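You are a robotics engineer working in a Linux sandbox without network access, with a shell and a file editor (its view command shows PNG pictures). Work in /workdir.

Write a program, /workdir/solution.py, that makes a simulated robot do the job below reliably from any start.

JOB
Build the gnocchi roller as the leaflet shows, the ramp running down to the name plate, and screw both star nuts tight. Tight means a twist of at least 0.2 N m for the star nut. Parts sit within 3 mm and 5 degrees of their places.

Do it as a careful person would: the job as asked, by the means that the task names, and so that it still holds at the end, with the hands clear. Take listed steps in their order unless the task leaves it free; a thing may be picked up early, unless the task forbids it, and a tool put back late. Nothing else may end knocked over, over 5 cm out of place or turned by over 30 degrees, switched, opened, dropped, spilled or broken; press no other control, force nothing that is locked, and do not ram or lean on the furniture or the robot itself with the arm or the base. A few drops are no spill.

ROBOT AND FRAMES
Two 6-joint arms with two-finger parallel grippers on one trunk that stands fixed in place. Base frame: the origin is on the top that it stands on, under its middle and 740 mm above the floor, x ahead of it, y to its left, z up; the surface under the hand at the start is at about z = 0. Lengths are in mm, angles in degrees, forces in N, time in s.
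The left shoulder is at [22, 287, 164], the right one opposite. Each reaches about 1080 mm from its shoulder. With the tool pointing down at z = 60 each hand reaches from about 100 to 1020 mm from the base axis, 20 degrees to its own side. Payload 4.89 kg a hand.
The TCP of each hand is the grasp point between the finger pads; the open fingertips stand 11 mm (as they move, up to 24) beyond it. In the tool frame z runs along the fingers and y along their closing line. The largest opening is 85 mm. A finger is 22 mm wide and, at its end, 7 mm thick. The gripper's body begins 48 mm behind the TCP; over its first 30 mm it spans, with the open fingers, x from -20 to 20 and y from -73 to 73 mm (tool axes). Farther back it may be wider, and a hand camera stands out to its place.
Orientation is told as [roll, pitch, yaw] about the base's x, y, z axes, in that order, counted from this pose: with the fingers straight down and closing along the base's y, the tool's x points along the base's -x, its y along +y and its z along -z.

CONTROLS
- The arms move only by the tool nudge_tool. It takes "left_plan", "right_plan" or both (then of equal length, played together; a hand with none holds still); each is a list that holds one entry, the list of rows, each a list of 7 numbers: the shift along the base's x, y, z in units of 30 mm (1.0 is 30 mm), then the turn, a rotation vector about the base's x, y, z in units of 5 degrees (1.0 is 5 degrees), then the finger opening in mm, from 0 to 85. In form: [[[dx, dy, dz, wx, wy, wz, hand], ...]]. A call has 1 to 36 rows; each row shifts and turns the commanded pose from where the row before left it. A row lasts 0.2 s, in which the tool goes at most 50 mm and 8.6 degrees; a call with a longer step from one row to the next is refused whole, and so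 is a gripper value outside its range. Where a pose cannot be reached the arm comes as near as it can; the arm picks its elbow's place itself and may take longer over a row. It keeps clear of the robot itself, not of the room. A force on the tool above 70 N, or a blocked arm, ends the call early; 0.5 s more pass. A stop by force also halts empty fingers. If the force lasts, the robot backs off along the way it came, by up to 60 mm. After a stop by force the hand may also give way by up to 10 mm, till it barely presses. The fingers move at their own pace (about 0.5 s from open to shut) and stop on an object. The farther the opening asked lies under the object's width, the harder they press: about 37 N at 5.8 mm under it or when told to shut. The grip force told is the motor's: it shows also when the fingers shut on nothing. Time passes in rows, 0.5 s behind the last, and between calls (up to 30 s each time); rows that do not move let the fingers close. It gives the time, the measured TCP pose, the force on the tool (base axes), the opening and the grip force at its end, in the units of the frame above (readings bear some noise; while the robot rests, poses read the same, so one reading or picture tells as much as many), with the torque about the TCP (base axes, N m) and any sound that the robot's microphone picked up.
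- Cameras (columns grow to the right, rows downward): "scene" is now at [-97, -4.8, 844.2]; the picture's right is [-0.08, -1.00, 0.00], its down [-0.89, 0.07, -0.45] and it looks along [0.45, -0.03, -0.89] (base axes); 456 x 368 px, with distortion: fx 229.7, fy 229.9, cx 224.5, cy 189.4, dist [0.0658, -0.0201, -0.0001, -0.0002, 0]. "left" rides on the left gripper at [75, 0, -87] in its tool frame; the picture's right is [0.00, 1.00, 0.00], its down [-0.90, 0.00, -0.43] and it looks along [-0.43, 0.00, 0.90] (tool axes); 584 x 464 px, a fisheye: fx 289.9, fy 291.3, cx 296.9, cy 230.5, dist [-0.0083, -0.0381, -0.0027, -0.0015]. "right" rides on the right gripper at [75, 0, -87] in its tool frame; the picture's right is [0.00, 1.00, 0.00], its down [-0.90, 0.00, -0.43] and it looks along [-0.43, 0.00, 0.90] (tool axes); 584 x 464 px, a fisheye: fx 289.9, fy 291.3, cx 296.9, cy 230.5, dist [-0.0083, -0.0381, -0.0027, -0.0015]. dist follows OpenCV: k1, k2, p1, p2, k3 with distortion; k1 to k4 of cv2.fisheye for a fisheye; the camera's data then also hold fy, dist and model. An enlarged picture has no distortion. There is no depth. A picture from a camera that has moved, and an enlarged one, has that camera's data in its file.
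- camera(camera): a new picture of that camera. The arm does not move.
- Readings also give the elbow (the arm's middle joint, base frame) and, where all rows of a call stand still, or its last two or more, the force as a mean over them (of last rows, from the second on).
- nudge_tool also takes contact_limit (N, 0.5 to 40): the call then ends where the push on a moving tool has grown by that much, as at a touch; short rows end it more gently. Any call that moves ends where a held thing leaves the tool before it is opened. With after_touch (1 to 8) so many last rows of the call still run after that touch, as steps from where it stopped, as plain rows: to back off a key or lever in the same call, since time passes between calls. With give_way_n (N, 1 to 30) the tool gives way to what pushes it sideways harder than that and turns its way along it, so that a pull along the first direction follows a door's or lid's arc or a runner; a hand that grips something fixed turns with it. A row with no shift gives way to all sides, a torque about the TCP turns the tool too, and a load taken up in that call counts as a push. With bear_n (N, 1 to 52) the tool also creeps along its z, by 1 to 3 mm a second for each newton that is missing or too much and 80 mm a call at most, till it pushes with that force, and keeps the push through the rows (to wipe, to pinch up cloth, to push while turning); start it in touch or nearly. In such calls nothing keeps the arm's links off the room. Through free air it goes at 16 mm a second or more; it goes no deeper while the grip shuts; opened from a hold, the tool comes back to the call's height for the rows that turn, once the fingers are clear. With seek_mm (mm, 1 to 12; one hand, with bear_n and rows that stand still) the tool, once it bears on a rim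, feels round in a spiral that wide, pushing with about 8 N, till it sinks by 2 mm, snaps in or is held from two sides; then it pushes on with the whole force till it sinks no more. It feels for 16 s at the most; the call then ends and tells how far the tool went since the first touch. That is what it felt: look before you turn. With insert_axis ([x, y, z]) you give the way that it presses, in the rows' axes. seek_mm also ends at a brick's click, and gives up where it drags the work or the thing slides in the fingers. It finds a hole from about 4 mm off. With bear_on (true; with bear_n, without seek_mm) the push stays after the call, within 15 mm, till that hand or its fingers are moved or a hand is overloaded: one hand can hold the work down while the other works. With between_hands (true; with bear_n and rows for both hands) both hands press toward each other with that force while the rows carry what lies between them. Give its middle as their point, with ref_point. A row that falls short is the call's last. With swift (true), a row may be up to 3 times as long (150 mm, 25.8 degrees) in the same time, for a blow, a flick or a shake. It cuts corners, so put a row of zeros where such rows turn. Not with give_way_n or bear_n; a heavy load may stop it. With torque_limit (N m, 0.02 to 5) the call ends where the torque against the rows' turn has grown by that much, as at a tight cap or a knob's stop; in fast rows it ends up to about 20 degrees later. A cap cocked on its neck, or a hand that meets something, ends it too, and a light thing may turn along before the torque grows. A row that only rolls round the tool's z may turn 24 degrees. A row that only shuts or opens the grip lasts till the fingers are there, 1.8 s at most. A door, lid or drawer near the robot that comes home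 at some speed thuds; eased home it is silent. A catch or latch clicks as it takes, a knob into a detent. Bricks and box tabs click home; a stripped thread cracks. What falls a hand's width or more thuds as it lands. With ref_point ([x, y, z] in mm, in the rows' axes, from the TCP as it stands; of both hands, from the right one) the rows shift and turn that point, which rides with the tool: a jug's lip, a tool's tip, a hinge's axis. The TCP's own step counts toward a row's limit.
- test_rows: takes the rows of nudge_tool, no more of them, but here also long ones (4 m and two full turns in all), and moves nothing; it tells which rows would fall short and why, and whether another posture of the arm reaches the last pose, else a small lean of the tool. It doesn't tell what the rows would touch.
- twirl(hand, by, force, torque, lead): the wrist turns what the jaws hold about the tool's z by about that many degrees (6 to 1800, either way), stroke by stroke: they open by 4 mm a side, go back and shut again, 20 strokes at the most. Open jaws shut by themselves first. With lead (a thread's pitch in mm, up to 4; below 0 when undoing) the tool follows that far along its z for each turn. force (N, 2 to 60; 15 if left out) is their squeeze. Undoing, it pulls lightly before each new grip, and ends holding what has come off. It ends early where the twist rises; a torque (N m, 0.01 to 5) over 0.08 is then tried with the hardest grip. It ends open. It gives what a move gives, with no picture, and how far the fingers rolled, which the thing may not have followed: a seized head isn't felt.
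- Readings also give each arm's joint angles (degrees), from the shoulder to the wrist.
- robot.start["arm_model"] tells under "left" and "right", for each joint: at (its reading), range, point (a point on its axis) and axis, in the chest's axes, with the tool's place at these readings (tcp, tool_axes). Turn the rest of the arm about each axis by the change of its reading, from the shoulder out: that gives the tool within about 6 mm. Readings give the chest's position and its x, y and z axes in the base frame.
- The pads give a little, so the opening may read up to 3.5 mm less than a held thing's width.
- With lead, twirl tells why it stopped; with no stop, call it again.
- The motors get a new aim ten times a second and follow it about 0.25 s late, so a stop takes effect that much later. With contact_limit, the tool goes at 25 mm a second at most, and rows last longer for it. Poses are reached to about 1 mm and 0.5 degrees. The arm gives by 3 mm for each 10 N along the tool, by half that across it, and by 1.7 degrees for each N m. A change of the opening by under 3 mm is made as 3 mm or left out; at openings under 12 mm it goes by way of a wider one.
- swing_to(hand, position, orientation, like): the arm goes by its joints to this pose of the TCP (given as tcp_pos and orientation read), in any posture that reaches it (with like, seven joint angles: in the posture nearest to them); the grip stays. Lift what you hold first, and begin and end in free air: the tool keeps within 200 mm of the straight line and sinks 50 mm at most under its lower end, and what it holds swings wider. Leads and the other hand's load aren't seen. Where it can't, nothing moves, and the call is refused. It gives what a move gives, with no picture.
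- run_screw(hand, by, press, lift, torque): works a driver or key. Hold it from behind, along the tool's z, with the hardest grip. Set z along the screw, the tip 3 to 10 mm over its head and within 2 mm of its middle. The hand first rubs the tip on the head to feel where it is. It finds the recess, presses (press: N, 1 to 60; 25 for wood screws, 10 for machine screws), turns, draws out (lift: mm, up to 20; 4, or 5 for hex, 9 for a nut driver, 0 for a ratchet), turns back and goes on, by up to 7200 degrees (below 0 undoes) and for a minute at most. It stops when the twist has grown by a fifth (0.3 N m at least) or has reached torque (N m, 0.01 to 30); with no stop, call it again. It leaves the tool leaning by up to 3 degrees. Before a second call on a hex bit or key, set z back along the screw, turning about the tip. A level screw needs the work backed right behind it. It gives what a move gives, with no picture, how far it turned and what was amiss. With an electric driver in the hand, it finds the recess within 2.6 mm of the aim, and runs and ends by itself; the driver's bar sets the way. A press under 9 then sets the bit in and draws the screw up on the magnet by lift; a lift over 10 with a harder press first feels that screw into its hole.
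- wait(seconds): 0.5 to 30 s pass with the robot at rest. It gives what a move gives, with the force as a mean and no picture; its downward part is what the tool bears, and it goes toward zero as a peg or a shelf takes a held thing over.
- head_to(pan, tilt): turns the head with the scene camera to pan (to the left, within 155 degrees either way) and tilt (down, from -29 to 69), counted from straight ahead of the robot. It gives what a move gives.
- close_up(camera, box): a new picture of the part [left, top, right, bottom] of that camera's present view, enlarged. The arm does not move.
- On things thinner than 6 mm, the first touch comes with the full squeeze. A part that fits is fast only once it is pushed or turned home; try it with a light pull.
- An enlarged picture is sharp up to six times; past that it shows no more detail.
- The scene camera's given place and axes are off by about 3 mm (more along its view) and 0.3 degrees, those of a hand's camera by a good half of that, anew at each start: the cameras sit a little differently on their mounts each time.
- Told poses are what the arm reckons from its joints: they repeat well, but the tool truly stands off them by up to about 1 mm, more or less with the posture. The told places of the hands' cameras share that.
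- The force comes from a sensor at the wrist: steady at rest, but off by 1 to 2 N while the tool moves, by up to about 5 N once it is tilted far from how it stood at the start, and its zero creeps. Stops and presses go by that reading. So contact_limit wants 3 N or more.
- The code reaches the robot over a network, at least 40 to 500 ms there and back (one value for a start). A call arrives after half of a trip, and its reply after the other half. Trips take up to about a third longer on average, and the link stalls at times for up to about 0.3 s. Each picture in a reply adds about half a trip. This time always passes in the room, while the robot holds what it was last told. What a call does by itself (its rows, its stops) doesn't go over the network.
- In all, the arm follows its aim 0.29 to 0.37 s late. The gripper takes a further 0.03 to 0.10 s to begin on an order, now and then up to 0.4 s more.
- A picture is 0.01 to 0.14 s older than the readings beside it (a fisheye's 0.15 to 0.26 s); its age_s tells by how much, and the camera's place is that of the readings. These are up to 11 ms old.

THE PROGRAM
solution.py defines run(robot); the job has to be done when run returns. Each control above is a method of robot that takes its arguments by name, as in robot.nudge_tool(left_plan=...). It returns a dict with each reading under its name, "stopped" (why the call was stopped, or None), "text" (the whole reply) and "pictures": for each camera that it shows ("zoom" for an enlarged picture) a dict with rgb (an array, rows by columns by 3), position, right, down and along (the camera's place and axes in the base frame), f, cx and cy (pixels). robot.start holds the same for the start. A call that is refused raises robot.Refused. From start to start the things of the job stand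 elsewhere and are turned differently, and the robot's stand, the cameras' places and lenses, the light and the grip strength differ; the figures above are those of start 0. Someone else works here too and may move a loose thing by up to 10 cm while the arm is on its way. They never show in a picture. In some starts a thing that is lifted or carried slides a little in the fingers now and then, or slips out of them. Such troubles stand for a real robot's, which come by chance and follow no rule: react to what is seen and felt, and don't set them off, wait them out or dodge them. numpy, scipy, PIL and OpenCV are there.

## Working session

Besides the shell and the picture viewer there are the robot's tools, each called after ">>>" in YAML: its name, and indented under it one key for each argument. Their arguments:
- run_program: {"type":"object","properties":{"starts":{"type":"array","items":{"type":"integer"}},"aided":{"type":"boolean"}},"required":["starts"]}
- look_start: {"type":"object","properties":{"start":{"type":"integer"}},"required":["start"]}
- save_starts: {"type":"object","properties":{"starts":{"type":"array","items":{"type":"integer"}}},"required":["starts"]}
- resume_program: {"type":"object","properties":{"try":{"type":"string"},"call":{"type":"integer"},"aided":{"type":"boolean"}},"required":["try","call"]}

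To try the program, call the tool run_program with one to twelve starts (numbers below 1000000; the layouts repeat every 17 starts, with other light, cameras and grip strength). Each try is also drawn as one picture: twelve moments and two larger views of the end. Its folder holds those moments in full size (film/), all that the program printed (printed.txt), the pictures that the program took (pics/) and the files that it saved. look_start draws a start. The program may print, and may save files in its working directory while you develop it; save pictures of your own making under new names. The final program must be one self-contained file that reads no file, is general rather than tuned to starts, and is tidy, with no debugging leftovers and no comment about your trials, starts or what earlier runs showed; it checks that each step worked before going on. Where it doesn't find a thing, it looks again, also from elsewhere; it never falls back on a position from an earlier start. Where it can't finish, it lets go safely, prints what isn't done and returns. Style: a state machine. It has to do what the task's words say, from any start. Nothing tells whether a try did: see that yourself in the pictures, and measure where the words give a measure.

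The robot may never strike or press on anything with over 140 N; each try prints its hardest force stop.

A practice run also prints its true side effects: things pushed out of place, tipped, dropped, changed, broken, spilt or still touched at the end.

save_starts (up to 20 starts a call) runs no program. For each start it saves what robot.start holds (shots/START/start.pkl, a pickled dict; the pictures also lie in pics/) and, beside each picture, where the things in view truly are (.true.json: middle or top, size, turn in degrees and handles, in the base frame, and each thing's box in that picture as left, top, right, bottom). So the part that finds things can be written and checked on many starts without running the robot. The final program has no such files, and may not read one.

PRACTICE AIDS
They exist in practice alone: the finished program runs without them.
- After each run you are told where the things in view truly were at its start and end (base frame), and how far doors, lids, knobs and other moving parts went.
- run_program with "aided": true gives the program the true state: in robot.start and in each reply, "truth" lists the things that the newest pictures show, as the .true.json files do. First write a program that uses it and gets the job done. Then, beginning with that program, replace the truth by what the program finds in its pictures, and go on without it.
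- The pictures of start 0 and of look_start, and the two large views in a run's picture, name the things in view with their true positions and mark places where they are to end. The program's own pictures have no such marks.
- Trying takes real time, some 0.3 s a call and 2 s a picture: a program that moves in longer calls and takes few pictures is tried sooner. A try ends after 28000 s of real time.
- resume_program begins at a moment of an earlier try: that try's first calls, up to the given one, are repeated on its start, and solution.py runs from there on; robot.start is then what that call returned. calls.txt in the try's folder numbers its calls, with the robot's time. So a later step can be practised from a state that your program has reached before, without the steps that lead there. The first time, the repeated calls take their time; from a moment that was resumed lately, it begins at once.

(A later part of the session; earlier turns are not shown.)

View /workdir/view/a.png

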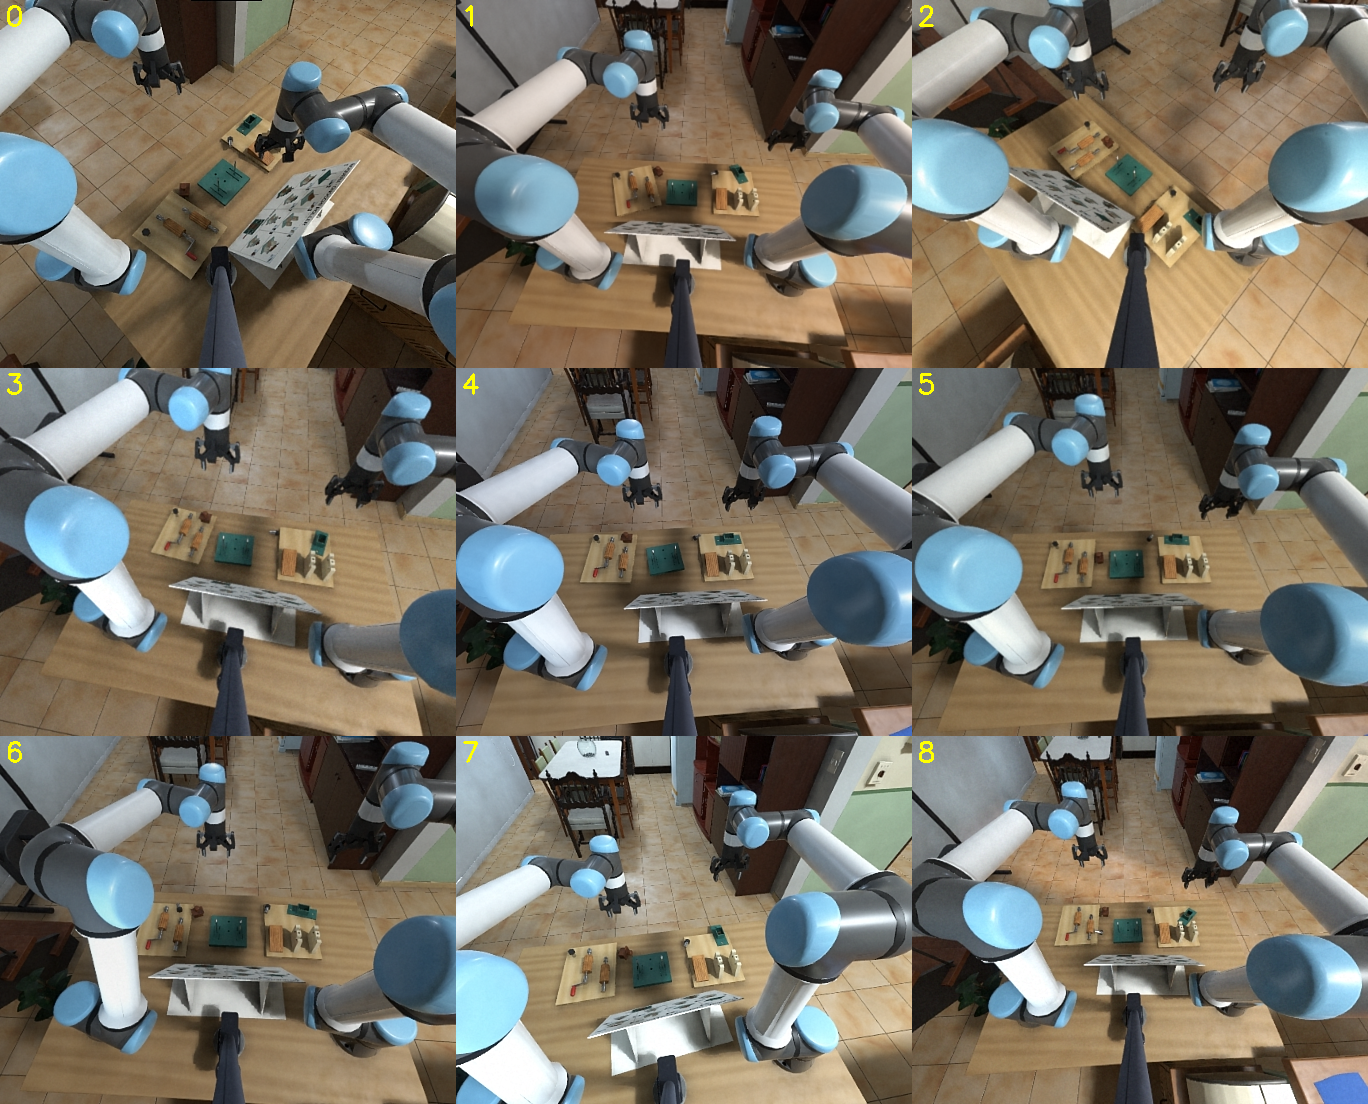

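View /workdir/view/b.png

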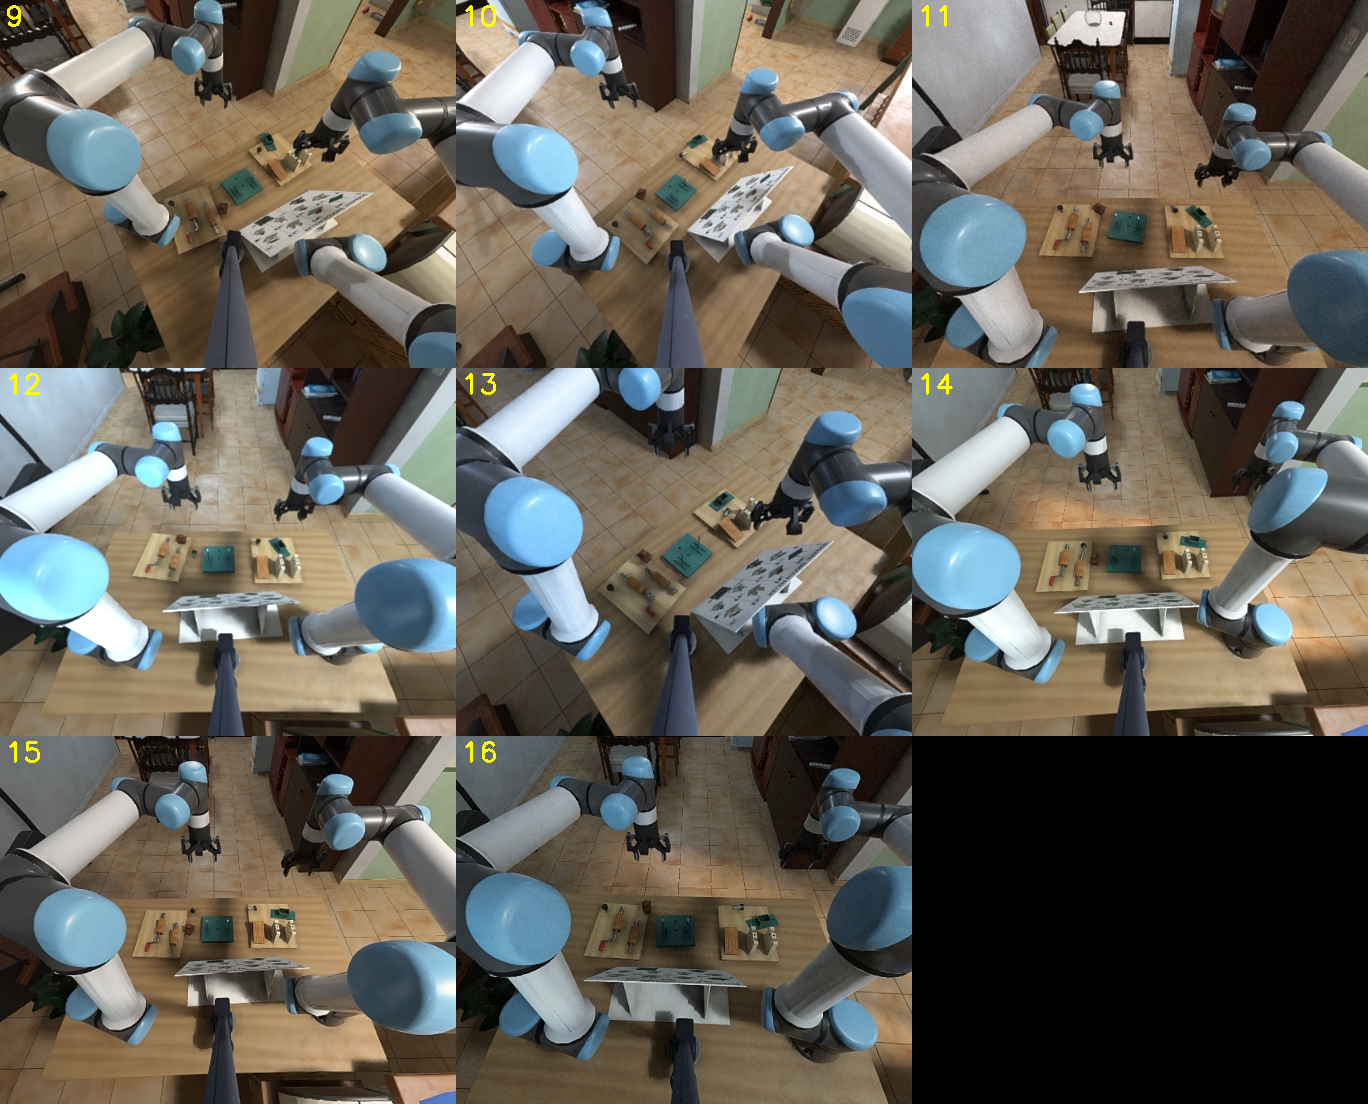

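```bash
cd /workdir; cat > /tmp/lay.py <<'E'
import json,glob,pickle,numpy as np
for s in range(17):
    th={}
    for c in ['scene','left','right']:
        for t in json.load(open(f'shots/{s}/pics/000_{c}.true.json'))['things']:
            th[(t['name'],tuple(t['centre']))]=t
    out=f'{s}: '
    for t in sorted(th.values(),key=lambda t:t['name']):
        n=t['name']
        if n in('gnocchi roller base','dough pusher','star nut','hopper','roller board','ridged ramp','gnocchi roller leaflet'):
            out+='%s(%d,%d,%d y%d%s) '%(n.split()[-1],*t['centre'],t['yaw'],' T%d'%t['tilt'] if t['tilt'] else '')
    print(out)
E
python3 /tmp/lay.py
```

```text
0: pusher(325,124,30 y177) base(361,-35,61 y135) leaflet(158,-244,133 y134) hopper(651,-177,33 y135) ramp(474,-205,28 y-45) board(162,140,10 y142) nut(547,-78,29 y-175 T90) nut(156,253,37 y142) 
1: pusher(554,161,30 y43) base(430,20,61 y90) hopper(566,-288,33 y21) ramp(390,-180,28 y-90) board(440,269,10 y109) nut(554,-150,29 y117 T90) nut(495,368,37 y109) 
2: pusher(519,151,46 y44) base(364,45,61 y49) leaflet(184,239,133 y60) hopper(138,-248,33 y41) ramp(148,-49,28 y-135) board(502,267,10 y44) nut(257,-146,37 y45) nut(615,258,37 y44) 
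3: pusher(563,211,46 y84) base(433,53,61 y91) hopper(522,-313,33 y166) ramp(390,-180,28 y-90) board(475,288,10 y84) nut(549,-114,11 y34 T79) nut(567,354,37 y84) 
4: pusher(567,216,46 y86) base(451,35,61 y98) leaflet(178,-64,133 y90) hopper(535,-285,33 y90) ramp(390,-180,28 y-90) board(478,291,10 y86) nut(565,-134,21 y66 T117) nut(569,359,37 y86) 
5: pusher(462,151,30 y-171) base(430,20,61 y90) hopper(559,-241,33 y-96) ramp(392,-182,28 y-91) board(450,290,10 y90) nut(586,-107,11 y-162 T79) nut(535,365,37 y90) 
6: pusher(518,165,30 y-67) base(430,20,61 y90) hopper(545,-310,33 y-103) ramp(390,-180,28 y-90) board(432,301,10 y91) nut(544,-151,29 y170 T90) nut(536,253,29 y-68 T90) 
7: pusher(530,140,20 y-16 T77) base(432,30,61 y91) leaflet(182,-21,133 y95) hopper(567,-315,33 y-177) ramp(390,-180,28 y-90) board(466,294,10 y90) nut(531,-145,29 y158 T90) nut(551,369,37 y90) 
8: pusher(558,151,30 y0) base(430,20,61 y90) leaflet(184,-45,133 y87) hopper(504,-330,33 y138) ramp(390,-180,28 y-90) board(488,299,10 y91) nut(573,-112,11 y83 T79) nut(421,181,21 y-87 T116) 
9: pusher(184,69,30 y3) base(325,0,61 y135) leaflet(155,-237,133 y130) hopper(624,-107,33 y-154) ramp(438,-170,28 y-45) nut(535,-61,37 y135) nut(158,306,37 y122) 
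10: pusher(326,165,46 y154) base(342,-11,61 y136) leaflet(199,-272,133 y130) hopper(675,-158,33 y121) ramp(474,-205,28 y-45) nut(576,-66,28 y-57 T79) nut(176,272,37 y138) 
11: pusher(545,179,46 y62) base(468,37,61 y81) leaflet(175,-57,133 y94) hopper(521,-296,33 y34) ramp(390,-180,28 y-90) board(456,287,10 y88) nut(558,-182,29 y32 T90) nut(544,359,37 y88) 
12: pusher(559,229,46 y81) base(454,31,61 y91) leaflet(170,-18,133 y93) hopper(516,-284,33 y25) ramp(390,-180,28 y-90) board(476,311,10 y81) nut(535,-172,37 y90) nut(481,158,11 y125 T79) 
13: pusher(326,163,46 y54) base(353,-15,61 y138) leaflet(179,-257,133 y131) hopper(651,-177,33 y135) ramp(474,-205,28 y-45) nut(573,-193,29 y150 T90) nut(183,275,37 y143) 
14: pusher(432,168,30 y-6) base(437,27,61 y85) hopper(509,-319,33 y74) ramp(390,-180,28 y-90) board(417,301,10 y89) nut(556,-193,29 y-127 T90) nut(499,222,29 y109 T90) 
15: pusher(422,161,30 y149) base(430,20,61 y90) hopper(507,-327,33 y-100) ramp(393,-183,28 y-91) board(416,298,10 y87) nut(544,-169,28 y100 T79) nut(560,150,12 y-19 T79) 
16: pusher(546,179,46 y11) base(445,48,61 y94) leaflet(179,55,133 y90) hopper(494,-324,33 y108) ramp(390,-180,28 y-90) board(443,287,10 y87) nut(567,-230,29 y100 T90) nut(532,358,37 y87) 
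```

```bash
cd /workdir; mkdir -p dev; cat > dev/lib0.py <<'E'
import numpy as np, cv2, pickle
from scipy.spatial.transform import Rotation as Rot
R0=np.diag([-1.,1.,-1.])
def ori2R(o): return Rot.from_euler('xyz',o,degrees=True).as_matrix()@R0
def R2ori(R): return Rot.from_matrix(R@R0.T).as_euler('xyz',degrees=True)
def rz(a): return Rot.from_euler('z',a,degrees=True).as_matrix()
def ry(a): return Rot.from_euler('y',a,degrees=True).as_matrix()
def rx(a): return Rot.from_euler('x',a,degrees=True).as_matrix()
class Bot:
    def __init__(s,robot):
        s.r=robot; s.last=robot.start; s.grip={'left':85,'right':85}; s.n=0; s.store=[]
    def pose(s,h): return np.array(s.last[h+'_tcp_pos'],float),ori2R(s.last[h+'_orientation'])
    def move(s,h,p,R=None,grip=None,step=40,rot=8,rv=None,**kw):
        p0,Ra=s.pose(h)
        if R is None: R=Ra
        if grip is not None: s.grip[h]=grip
        d=np.array(p,float)-p0
        if rv is None: rv=Rot.from_matrix(R@Ra.T).as_rotvec(degrees=True)
        rv=np.array(rv,float)
        n=int(max(1,np.ceil(np.linalg.norm(d)/step),np.ceil(np.linalg.norm(rv)/rot)))
        rows=[[*(d/n/30),*(rv/n/5),s.grip[h]]]*n
        rows=[[float(x) for x in r] for r in rows]
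        for i in range(0,n,36):
            s.last=s.r.nudge_tool(**{h+'_plan':[rows[i:i+36]]},**kw)
            if s.last['stopped']: print('STOP',s.last['stopped']); break
        return s.last
    def shot(s,cam,name,box=None):
        r=s.r.camera(camera=cam) if box is None else s.r.close_up(camera=cam,box=box)
        p=r['pictures'][cam if box is None else 'zoom']
        cv2.imwrite(name+'.png',p['rgb'][:,:,::-1]); pickle.dump((p,r.get('truth')),open(name+'.pkl','wb'))
        return r
E
cat > dev/ex1.py <<'E'
def run(robot):
    b=Bot(robot)
    print(robot.start.get('truth'))
    b.move('left',[560,100,330])
    b.move('left',[560,20,330],rv=[0,0,-90])
    b.move('left',[440,20,300],rv=[0,0,-90])
    print(b.last['text']); print(b.last.keys(), b.last.get('pictures',{}).keys())
    b.move('left',[400,20,250],rv=[0,35,0])
    print(b.last['text'])
    r=b.shot('left','leaf0'); print(r['text'])
    r=b.shot('left','leaf1',[100,50,500,350]); print(r['text'], {k:(v.shape if k=='rgb' else v) for k,v in r['pictures']['zoom'].items()})
    for i,bx in enumerate([[110,60,300,210],[290,60,480,210],[110,180,300,330],[290,180,480,330]]):
        b.shot('left','leafq%d'%i,bx)
    b.shot('scene','sc',[140,140,320,240])
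E
cat dev/lib0.py dev/ex1.py > solution.py
```

```text
(no output)
```

>>> run_program:
  starts: [1]
  aided: true

```text
start 1: the program ran to its end; ended at 12 s after 11 calls; force stops 0; side effects: none; picture: runs/003_start1/film.png
truly, at the start (base frame, mm): gnocchi roller base middle [430.0, 20.0, 61.0], turned 90.0 degrees; ridged ramp middle [390.0, -180.0, 28.0], turned -90.0 degrees; side frame middle [380.0, -325.0, 59.0], turned 90.0 degrees; side frame middle [380.0, -255.0, 59.0], turned 90.0 degrees; plain roller middle [426.0, 190.0, 34.0], turned -161.0 degrees; crank roller middle [428.0, 288.0, 30.0], turned -161.0 degrees; hopper middle [566.0, -288.0, 33.0], turned 21.0 degrees; dough pusher middle [554.0, 161.0, 30.0], turned 43.0 degrees; star nut middle [554.0, -150.0, 29.0], turned 117.0 degrees; star nut middle [495.0, 368.0, 37.0], turned 109.0 degrees; side frame board middle [450.0, -250.0, 19.0], turned 90.0 degrees; roller board middle [440.0, 269.0, 10.0], turned 109.0 degrees
truly, at the end (base frame, mm): gnocchi roller base middle [430.0, 20.0, 61.0], turned 90.0 degrees; ridged ramp middle [390.0, -180.0, 28.0], turned -90.0 degrees; side frame middle [380.0, -325.0, 59.0], turned 90.0 degrees; side frame middle [380.0, -255.0, 59.0], turned 90.0 degrees; plain roller middle [426.0, 190.0, 34.0], turned -161.0 degrees; crank roller middle [428.0, 288.0, 30.0], turned -161.0 degrees; hopper middle [566.0, -288.0, 33.0], turned 21.0 degrees; dough pusher middle [554.0, 161.0, 30.0], turned 43.0 degrees; star nut middle [554.0, -150.0, 29.0], turned 117.0 degrees; star nut middle [495.0, 368.0, 37.0], turned 109.0 degrees; gnocchi roller leaflet middle [161.0, 48.0, 133.0], turned 90.0 degrees; side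 frame board middle [450.0, -250.0, 19.0], turned 90.0 degrees; roller board middle [440.0, 269.0, 10.0], turned 109.0 degrees
top_z': [0.0, 38.0]}, {'name': 'roller board', 'centre': [440.0, 269.0, 10.0], 'size': [220.0, 270.0, 20.0], 'yaw': 109.0, 'tilt': 0, 'foot_top_z': [0.0, 20.0]}]
time: 7.9
left_tcp_pos: [440.0, 19.5, 299.9]
left_orientation: [-0.1, 0.0, 180.0]
left_wrist_force: [0.8, -0.1, 0.0]
left_torque: [0.0, 0.11, -0.02]
left_finger_gap: 85.3
left_gripper_force: 0.1
left_joint angles: [32.5, 6.3, 0.0, 90.2, 96.5, 90.1, -147.5]
left_elbow: [94.9, 389.2, 586.1]
right_tcp_pos: [526.1, -401.0, 257.3]
right_orientation: [0.0, -0.1, 0.0]
right_wrist_force: [-0.1, 0.1, -0.1]
right_torque: [-0.01, -0.02, 0.0]
right_finger_gap: 85.3
right_gripper_force: 0.1
right_joint angles: [-14.4, -4.8, 0.0, 107.9, 103.1, 90.0, -14.4]
right_elbow: [27.1, -404.2, 588.1]
left joints allow a turn about the tool's z of: [20.0, -320.0]
chest position: [-0.0, 0.1, 163.8]
chest axes: [[1.0, 0.0, 0.0], [0.0, 1.0, 0.0], [0.0, 0.0, 1.0]]
head pan, tilt: [3.1, 57.4]
dict_keys(['stopped', 'text', 'time', 'left_tcp_pos', 'left_orientation', 'left_wrist_force', 'left_torque', 'left_finger_gap', 'left_gripper_force', 'left_joint angles', 'left_elbow', 'right_tcp_pos', 'right_orientation', 'right_wrist_force', 'right_torque', 'right_finger_gap', 'right_gripper_force', 'right_joint angles', 'right_elbow', "left joints allow a turn about the tool's z of", 'chest position', 'chest axes', 'head pan, tilt', 'truth', 'pictures']) dict_keys([])
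time: 9.7
left_tcp_pos: [400.5, 20.0, 251.0]
left_orientation: [-0.1, -34.9, 179.9]
left_wrist_force: [1.0, 0.3, 0.9]
left_torque: [0.0, 0.04, 0.01]
left_finger_gap: 85.3
left_gripper_force: 0.0
left_joint angles: [27.5, 18.9, 0.0, 80.5, 67.6, 74.8, -156.9]
left_elbow: [179.0, 349.9, 565.9]
right_tcp_pos: [526.1, -401.1, 257.3]
right_orientation: [0.0, -0.1, 0.0]
right_wrist_force: [0.0, -0.1, 0.2]
right_torque: [0.01, -0.01, 0.0]
right_finger_gap: 85.3
right_gripper_force: 0.1
right_joint angles: [-14.4, -4.8, 0.0, 107.9, 103.2, 90.0, -14.4]
right_elbow: [27.1, -404.2, 588.1]
left joints allow a turn about the tool's z of: [10.0, -330.0]
chest position: [-0.0, 0.1, 163.8]
chest axes: [[1.0, 0.0, 0.0], [0.0, 1.0, 0.0], [0.0, 0.0, 1.0]]
head pan, tilt: [3.1, 57.4]
taken
0.93 times; it has an f, cx and cy of its own {'position': array([511.6,  19.8, 278.8]), 'right': array([-0.0027, -1.    , -0.001 ]), 'down': array([-4.933e-01,  6.000e-04,  8.699e-01]), 'along': array([-0.8699,  0.0029, -0.4933]), 'f': 268.2, 'cx': 283.4, 'cy': 350.1, 'age_s': 0.176, 'rgb': (584, 584, 3)}
```

```bash
cd /workdir; ls runs/003_start1 runs/003_start1/pics; cat runs/003_start1/calls.txt; head -c 1500 runs/003_start1/printed.txt
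```

```text
runs/003_start1:
calls.txt
film
film.png
leaf0.pkl
leaf0.png
leaf1.pkl
leaf1.png
leafq0.pkl
leafq0.png
leafq1.pkl
leafq1.png
leafq2.pkl
leafq2.png
leafq3.pkl
leafq3.png
pics
printed.txt
sc.pkl
sc.png
solution.py

runs/003_start1/pics:
000_left.json
000_left.png
000_right.json
000_right.png
000_scene.json
000_scene.png
006_left.json
006_left.png
007_zoom.json
007_zoom.png
008_zoom.json
008_zoom.png
009_zoom.json
009_zoom.png
010_zoom.json
010_zoom.png
011_zoom.json
011_zoom.png
012_zoom.json
012_zoom.png
1 1.2 s nudge_tool
2 4.5 s nudge_tool
3 7.9 s nudge_tool
4 9.7 s nudge_tool
5 9.9 s camera
6 10.3 s close_up
7 10.6 s close_up
8 10.9 s close_up
9 11.3 s close_up
10 11.6 s close_up
11 12.0 s close_up
[{'name': 'gnocchi roller base', 'centre': [430.0, 20.0, 61.0], 'size': [160.0, 150.0, 121.0], 'yaw': 90.0, 'tilt': 0, 'foot_top_z': [0.0, 121.0]}, {'name': 'ridged ramp', 'centre': [390.0, -180.0, 28.0], 'size': [54.0, 110.0, 48.0], 'yaw': -90.0, 'tilt': 0, 'foot_top_z': [4.0, 52.0]}, {'name': 'side frame', 'centre': [380.0, -325.0, 59.0], 'size': [16.0, 90.0, 85.0], 'yaw': 90.0, 'tilt': 0, 'foot_top_z': [16.0, 101.0]}, {'name': 'side frame', 'centre': [380.0, -255.0, 59.0], 'size': [16.0, 90.0, 85.0], 'yaw': 90.0, 'tilt': 0, 'foot_top_z': [16.0, 101.0]}, {'name': 'plain roller', 'centre': [426.0, 190.0, 34.0], 'size': [162.0, 36.0, 36.0], 'yaw': -161.0, 'tilt': 9, 'foot_top_z': [13.0, 54.0]}, {'name': 'crank roller', 'centre': [428.0, 288.0, 30.0], 'size': [213.0, 36.0, 71.0], 'yaw': -161.0, 'tilt': 78, 'foot_top_z': [5.0, 55.0]}, {'name': 'hopper', 'centre': [566.0, -288.0, 33.0], 'size': [128.0, 56.0, 34.0], 'yaw': 21.0, 'tilt': 0, 'foot_top_z': [16.0, 50.0]}, {'name': 'dough pusher', 'centre': [554.0, 161.0, 30.0], 'size': [54.0, 40.0, 60.0], 'yaw': 43.0, 'tilt':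 0, 'foot_top_z': [0.0, 60.0]}, {'name': 'star nut', 'centre': [554.0, -150.0, 29.0], 'size': [26.0, 26.0, 42.0], 'yaw': 117.0, 'tilt': 90, 'foot_top_z': [16.0, 42.0]}, {'name': 'star nut', 'centre': [495.0, 368.0, 37.0], 'size': [26.0, 26.0, 42.0], 'yaw': 109.0, 'tilt': 0, 'foot_top_z': [16.0, 58.0]}, {'name': 'side frame board', 'centre': [450.0, -250.0, 19.0], 'size': [220.0, 270.0, 38.0], 'yaw': 90.0, 'tilt':
```

View /workdir/runs/003_start1/film.png

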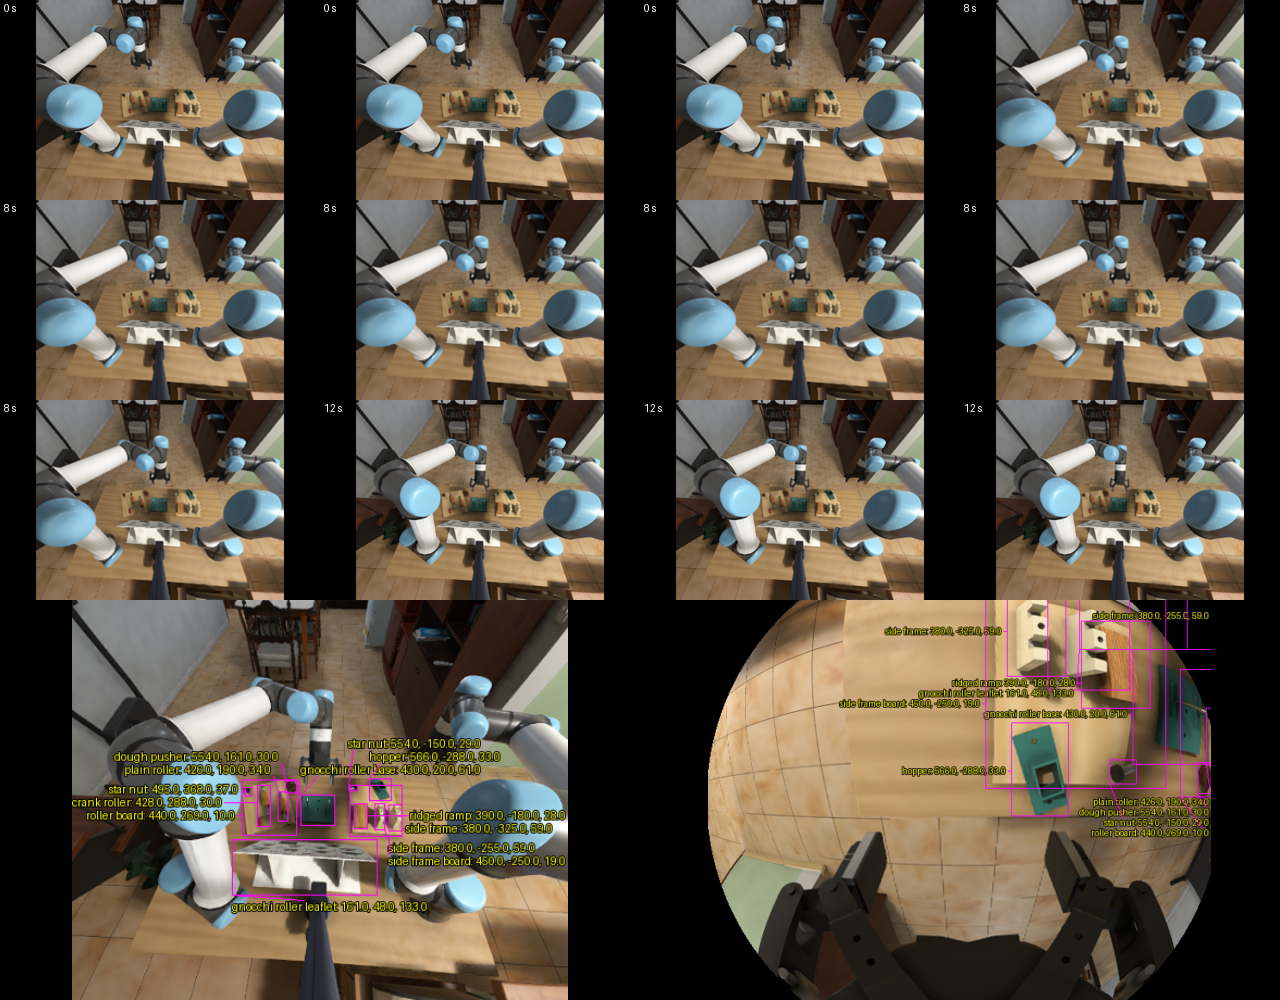

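```bash
cd /workdir/runs/003_start1; python3 -c "
import cv2,numpy as np
a=cv2.imread('leaf0.png')[::-1,::-1]
cv2.imwrite('/workdir/view/a.png',cv2.resize(a,None,fx=2,fy=2,interpolation=cv2.INTER_CUBIC))
"
```

```text
(no output)
```

View /workdir/view/a.png

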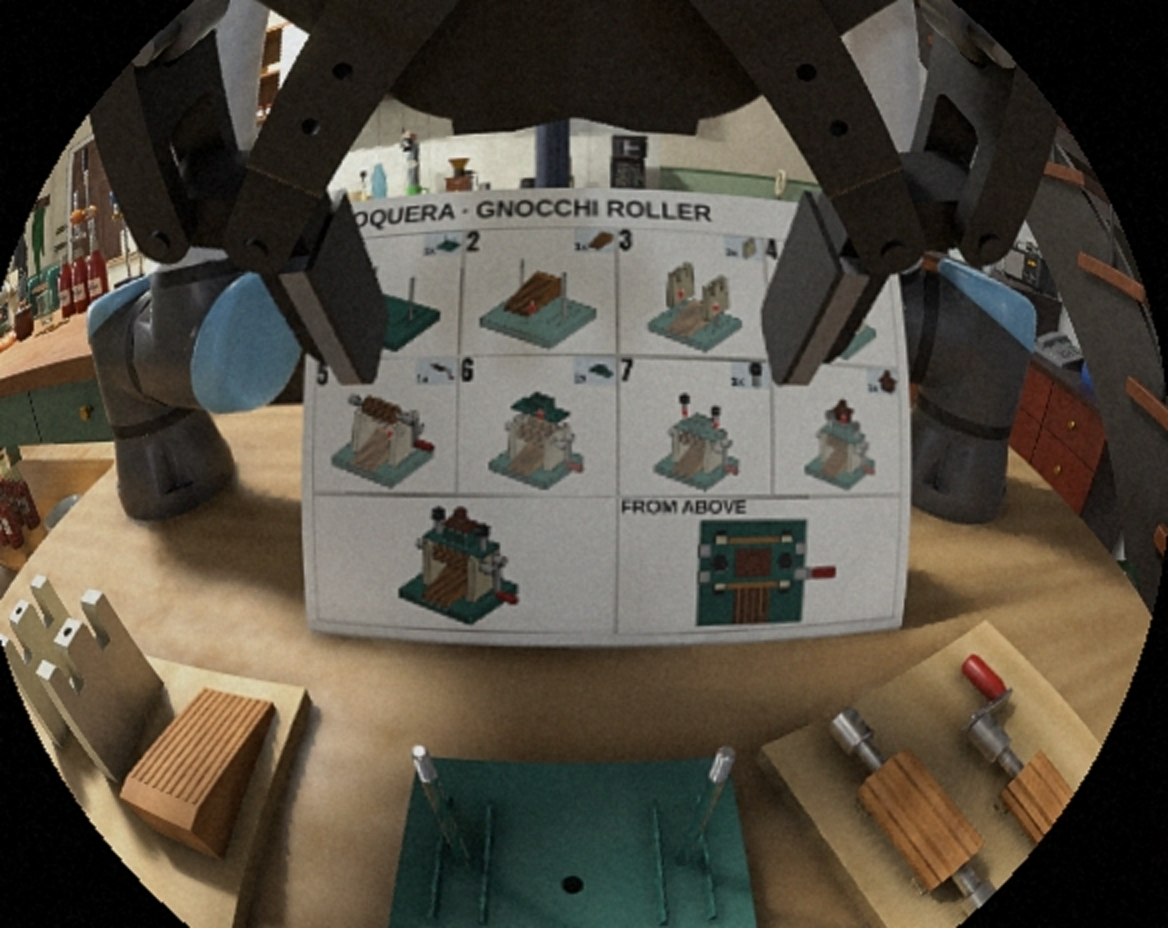

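```bash
cd /workdir; cat >> dev/lib0.py <<'E'
def proj(p,X):
    X=np.atleast_2d(np.array(X,float))-np.array(p['position'])
    x,y,z=X@np.array(p['right']),X@np.array(p['down']),X@np.array(p['along'])
    m=p.get('model')
    if m=='fisheye':
        r=np.hypot(x,y)+1e-9; t=np.arctan2(r,z); k=p['dist']
        td=t*(1+k[0]*t**2+k[1]*t**4+k[2]*t**6+k[3]*t**8); u,v=x/r*td,y/r*td
    elif m=='radial':
        u,v=x/z,y/z; r2=u*u+v*v; k=p['dist']; g=1+k[0]*r2+k[1]*r2**2+k[4]*r2**3
        u,v=u*g+2*k[2]*u*v+k[3]*(r2+2*u*u),v*g+k[2]*(r2+2*v*v)+2*k[3]*u*v
    else: u,v=x/z,y/z
    return np.stack([p['f']*u+p['cx'],p.get('fy',p['f'])*v+p['cy']],1)
def boxof(p,X,pad=0):
    q=proj(p,X); c=(q.min(0)+q.max(0))/2; h=(q.max(0)-q.min(0)).max()/2+pad
    return [int(max(0,c[0]-h)),int(max(0,c[1]-h)),int(min(p['rgb'].shape[1],c[0]+h)),int(min(p['rgb'].shape[0],c[1]+h))]
E
cat > dev/ex1.py <<'E'
def run(robot):
    b=Bot(robot)
    b.move('left',[560,100,330])
    b.move('left',[560,20,330],rv=[0,0,-90])
    b.move('left',[440,20,300],rv=[0,0,-90])
    b.move('left',[400,48,290],rv=[0,47,0])
    r=b.shot('left','leaf0'); p=r['pictures']['left']
    def L(y,z): return [257-z*0.27,48+y,z]
    k=0
    for z0,z1 in[(163,242),(82,163),(0,82)]:
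        for i in range(4):
            y0=-210+105*i
            if z0==0:
                if i in (0,3): continue
                y0=-157 if i==1 else 52
            b.shot('left','cell%d'%k,boxof(p,[L(y0,z0),L(y0+105,z1),L(y0,z1),L(y0+105,z0)],4)); k+=1
E
cat dev/lib0.py dev/ex1.py > solution.py
```

```text
(no output)
```

>>> run_program:
  starts: [1]
  aided: true

```text
start 1: the program ran to its end; ended at 14 s after 15 calls; force stops 0; side effects: none; picture: runs/004_start1/film.png
truly, at the start (base frame, mm): gnocchi roller base middle [430.0, 20.0, 61.0], turned 90.0 degrees; ridged ramp middle [390.0, -180.0, 28.0], turned -90.0 degrees; side frame middle [380.0, -325.0, 59.0], turned 90.0 degrees; side frame middle [380.0, -255.0, 59.0], turned 90.0 degrees; plain roller middle [426.0, 190.0, 34.0], turned -161.0 degrees; crank roller middle [428.0, 288.0, 30.0], turned -161.0 degrees; hopper middle [566.0, -288.0, 33.0], turned 21.0 degrees; dough pusher middle [554.0, 161.0, 30.0], turned 43.0 degrees; star nut middle [554.0, -150.0, 29.0], turned 117.0 degrees; star nut middle [495.0, 368.0, 37.0], turned 109.0 degrees; side frame board middle [450.0, -250.0, 19.0], turned 90.0 degrees; roller board middle [440.0, 269.0, 10.0], turned 109.0 degrees
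truly, at the end (base frame, mm): gnocchi roller base middle [430.0, 20.0, 61.0], turned 90.0 degrees; ridged ramp middle [390.0, -180.0, 28.0], turned -90.0 degrees; side frame middle [380.0, -325.0, 59.0], turned 90.0 degrees; side frame middle [380.0, -255.0, 59.0], turned 90.0 degrees; plain roller middle [426.0, 190.0, 34.0], turned -161.0 degrees; crank roller middle [428.0, 288.0, 30.0], turned -161.0 degrees; hopper middle [566.0, -288.0, 33.0], turned 21.0 degrees; dough pusher middle [554.0, 161.0, 30.0], turned 43.0 degrees; star nut middle [554.0, -150.0, 29.0], turned 117.0 degrees; side frame board middle [450.0, -250.0, 19.0], turned 90.0 degrees; gnocchi roller leaflet middle [161.0, 48.0, 133.0], turned 90.0 degrees; roller board middle [440.0, 269.0, 10.0], turned 109.0 degrees
```

```bash
cd /workdir; cat > dev/mont.py <<'E'
import sys,cv2,numpy as np
# mont.py out cols scale [flip] files...
out,cols,sc=sys.argv[1],int(sys.argv[2]),float(sys.argv[3]); fs=sys.argv[4:]
flip=fs[0]=='flip'
if flip: fs=fs[1:]
ims=[]
for f in fs:
    a=cv2.imread(f)
    if flip: a=a[::-1,::-1]
    a=cv2.resize(a,None,fx=sc,fy=sc,interpolation=cv2.INTER_CUBIC if sc>1 else cv2.INTER_AREA)
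    cv2.putText(a,f.split('/')[-1][:-4],(3,14),0,0.5,(0,255,255),1); ims.append(a)
H=max(a.shape[0] for a in ims);W=max(a.shape[1] for a in ims)
ims=[np.pad(a,((0,H-a.shape[0]),(0,W-a.shape[1]),(0,0))) for a in ims]
while len(ims)%cols: ims.append(ims[0]*0)
cv2.imwrite(out,np.vstack([np.hstack(ims[i:i+cols]) for i in range(0,len(ims),cols)]))
E
cd runs/004_start1; python3 ../../dev/mont.py ../../view/a.png 3 1 flip cell0.png cell1.png cell2.png cell3.png cell4.png cell5.png;  python3 ../../dev/mont.py ../../view/b.png 2 1.2 flip cell6.png cell7.png cell8.png cell9.png
```

```text
(no output)
```

View /workdir/view/a.png

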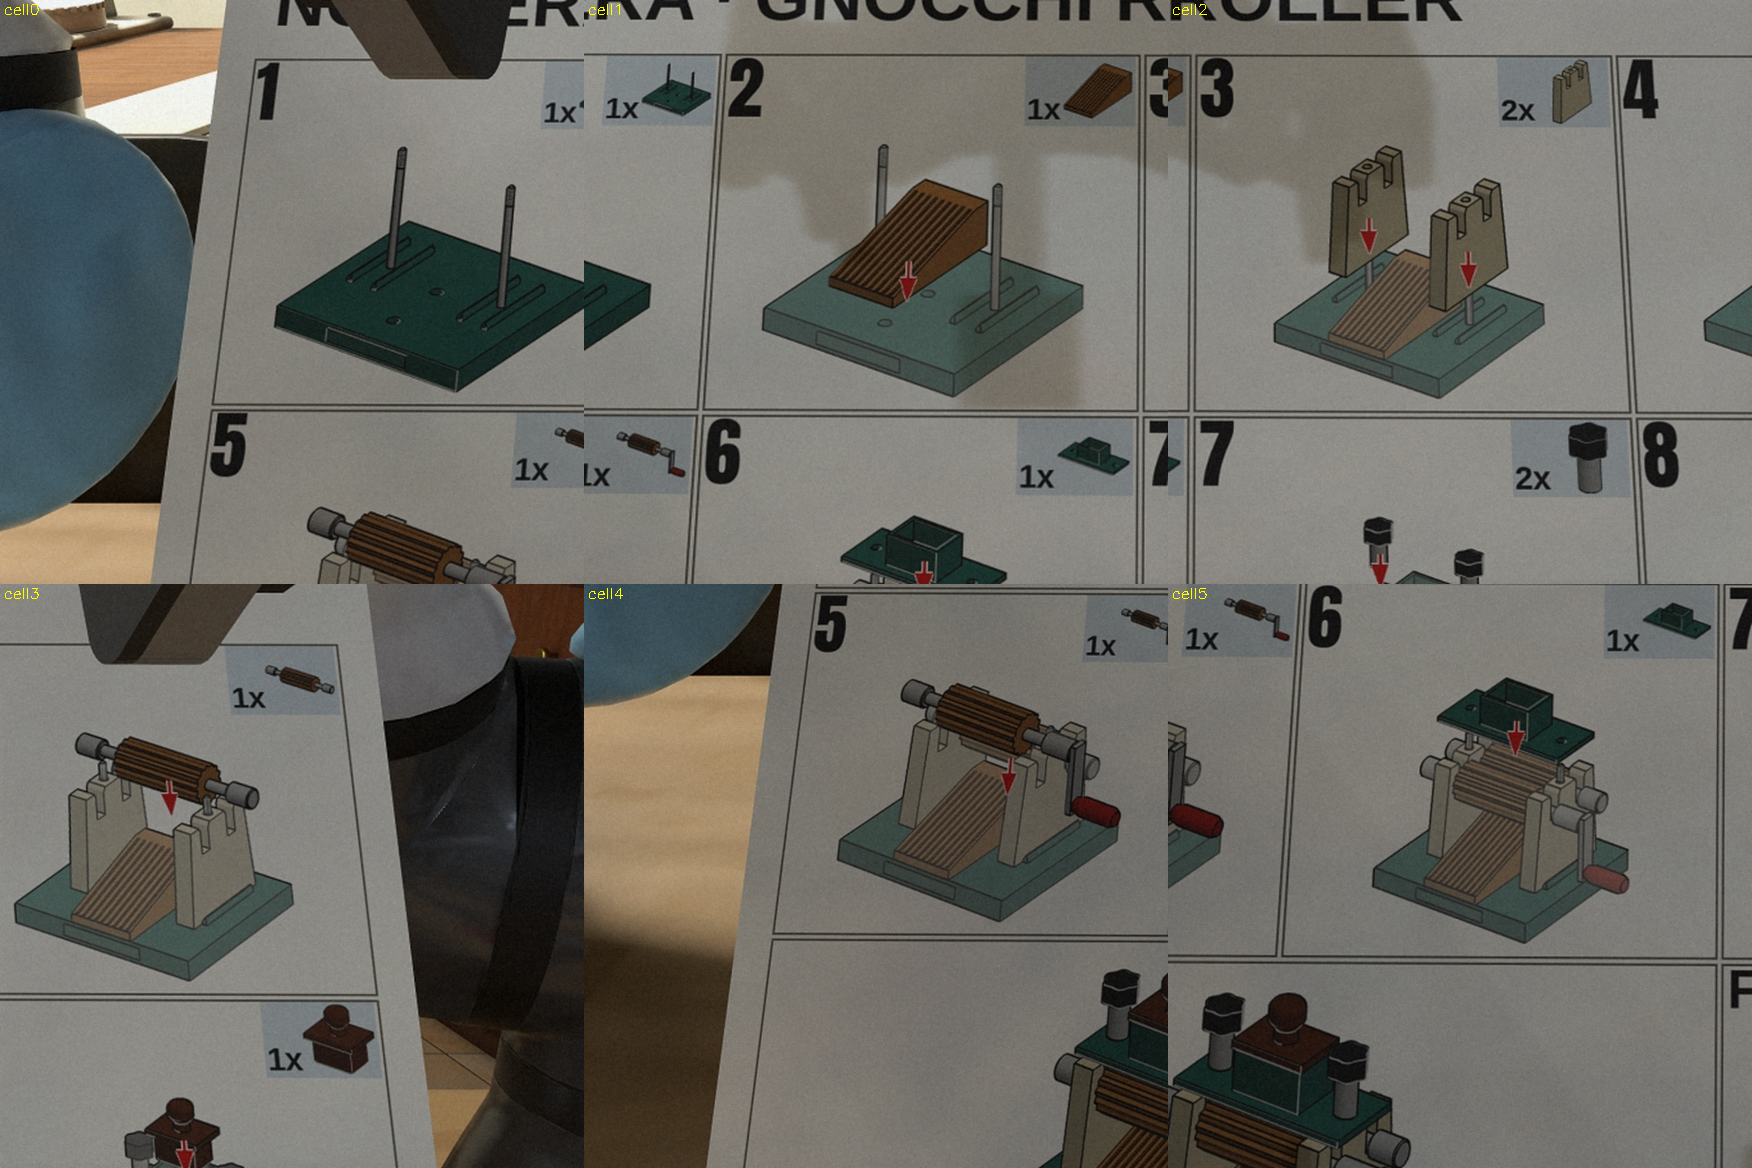

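View /workdir/view/b.png

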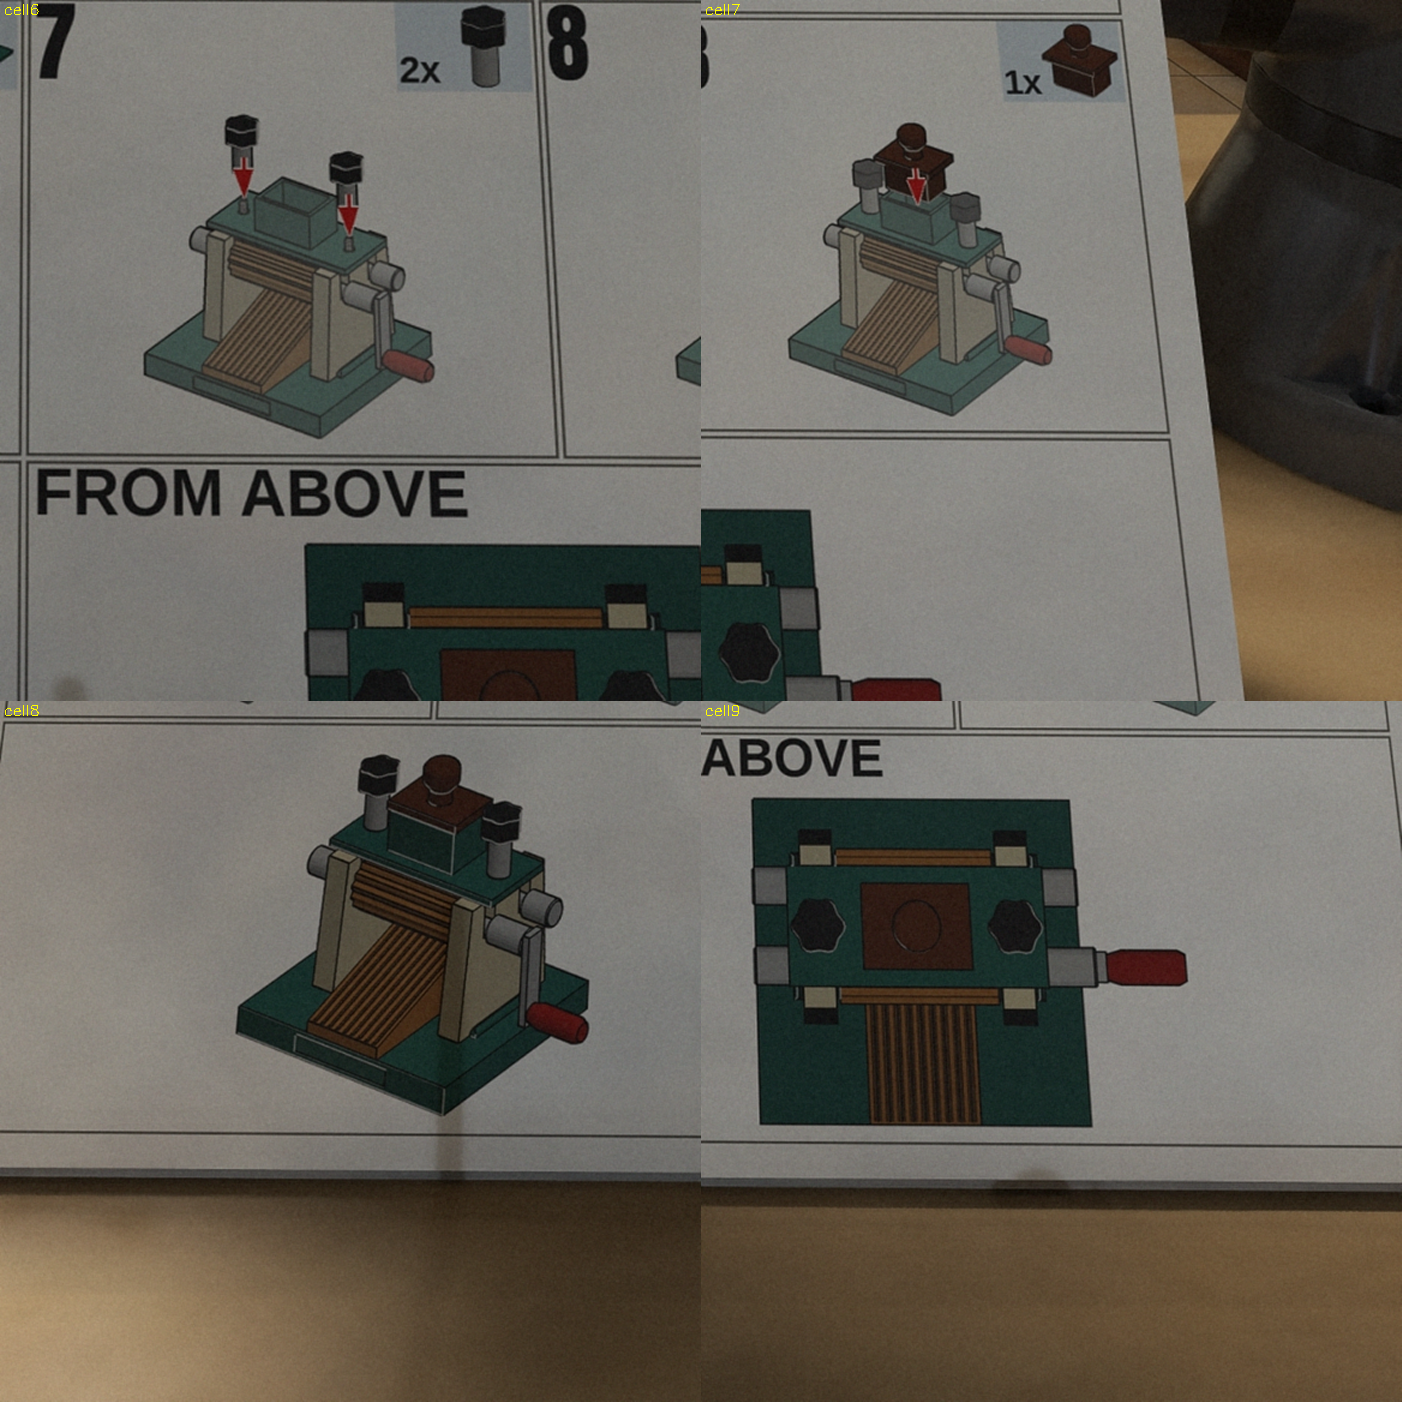

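```bash
cd /workdir; cat >> dev/lib0.py <<'E'
CAM_P=np.array([75,0,-87.]); CAM_A=np.array([-0.4303,0,0.9027])
def lookpose(target,dist,yaw,pitch):
    R=rz(yaw)@ry(pitch)@R0
    return np.array(target,float)-dist*R@CAM_A-R@CAM_P,R
def cube(c,r): return np.array(c)+np.array([[a,b,d] for a in(-r,r) for b in(-r,r) for d in (-r/2,r/2)])
def peek(b,h,name,c,r,dist,yaw,pitch):
    p,R=lookpose(c,dist,yaw,pitch)
    b.move(h,p,R)
    q=b.shot(h,name+'_w')['pictures'][h]
    m=proj(q,c)[0]; k=290*r/dist
    b.shot(h,name,[int(m[0]-k),int(m[1]-k),int(m[0]+k),int(m[1]+k)])
    print(name,p.round(),b.last[h+'_tcp_pos'],b.last[h+'_joint angles'])
E
cat > dev/ex1.py <<'E'
def run(robot):
    b=Bot(robot)
    b.move('left',[520,150,330])
    peek(b,'left','base_a',[430,20,16],100,330,0,25.5)
    peek(b,'left','base_b',[430,20,50],110,330,-70,-15)
    peek(b,'left','base_c',[430,20,50],110,330,-140,-20)
    peek(b,'left','base_d',[430,20,50],110,330,-180,-30)
    peek(b,'left','rod',[430,67,110],25,200,-180,-30)
    b.move('left',[500,200,300],rv=[0,0,90])
    peek(b,'left','rol_c',[440,250,30],130,300,-110,-20)
    peek(b,'left','pus_c',[554,161,30],45,230,-90,-25)
    peek(b,'left','nut_c',[495,368,37],35,220,-90,-25)
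    peek(b,'left','rol_a',[430,250,30],130,320,0,25.5)
    peek(b,'left','pus_a',[554,161,30],45,260,0,25.5)
    peek(b,'left','nut_a',[495,368,37],35,240,0,25.5)
    peek(b,'left','rol_b',[430,250,30],130,300,70,-20)
    peek(b,'right','fr_a',[385,-255,50],110,320,0,25.5)
    peek(b,'right','hop_a',[566,-288,30],75,280,0,25.5)
    peek(b,'right','nutl_a',[554,-150,29],35,240,0,25.5)
    peek(b,'right','hop_b',[566,-288,30],75,260,70,-20)
    peek(b,'right','fr_b',[385,-290,55],80,260,90,-25)
    peek(b,'right','nutl_b',[554,-150,29],35,220,90,-25)
    peek(b,'right','fr_c',[385,-255,50],110,300,160,-25)
    b.move('right',[450,-250,300],rv=[0,0,-100])
    b.move('right',[450,-250,300],R0)
    b.move('left',[450,350,330],R0)
    peek(b,'right','ramp_b',[390,-180,30],75,300,-90,-15)
E
cat dev/lib0.py dev/ex1.py > solution.py
```

```text
(no output)
```

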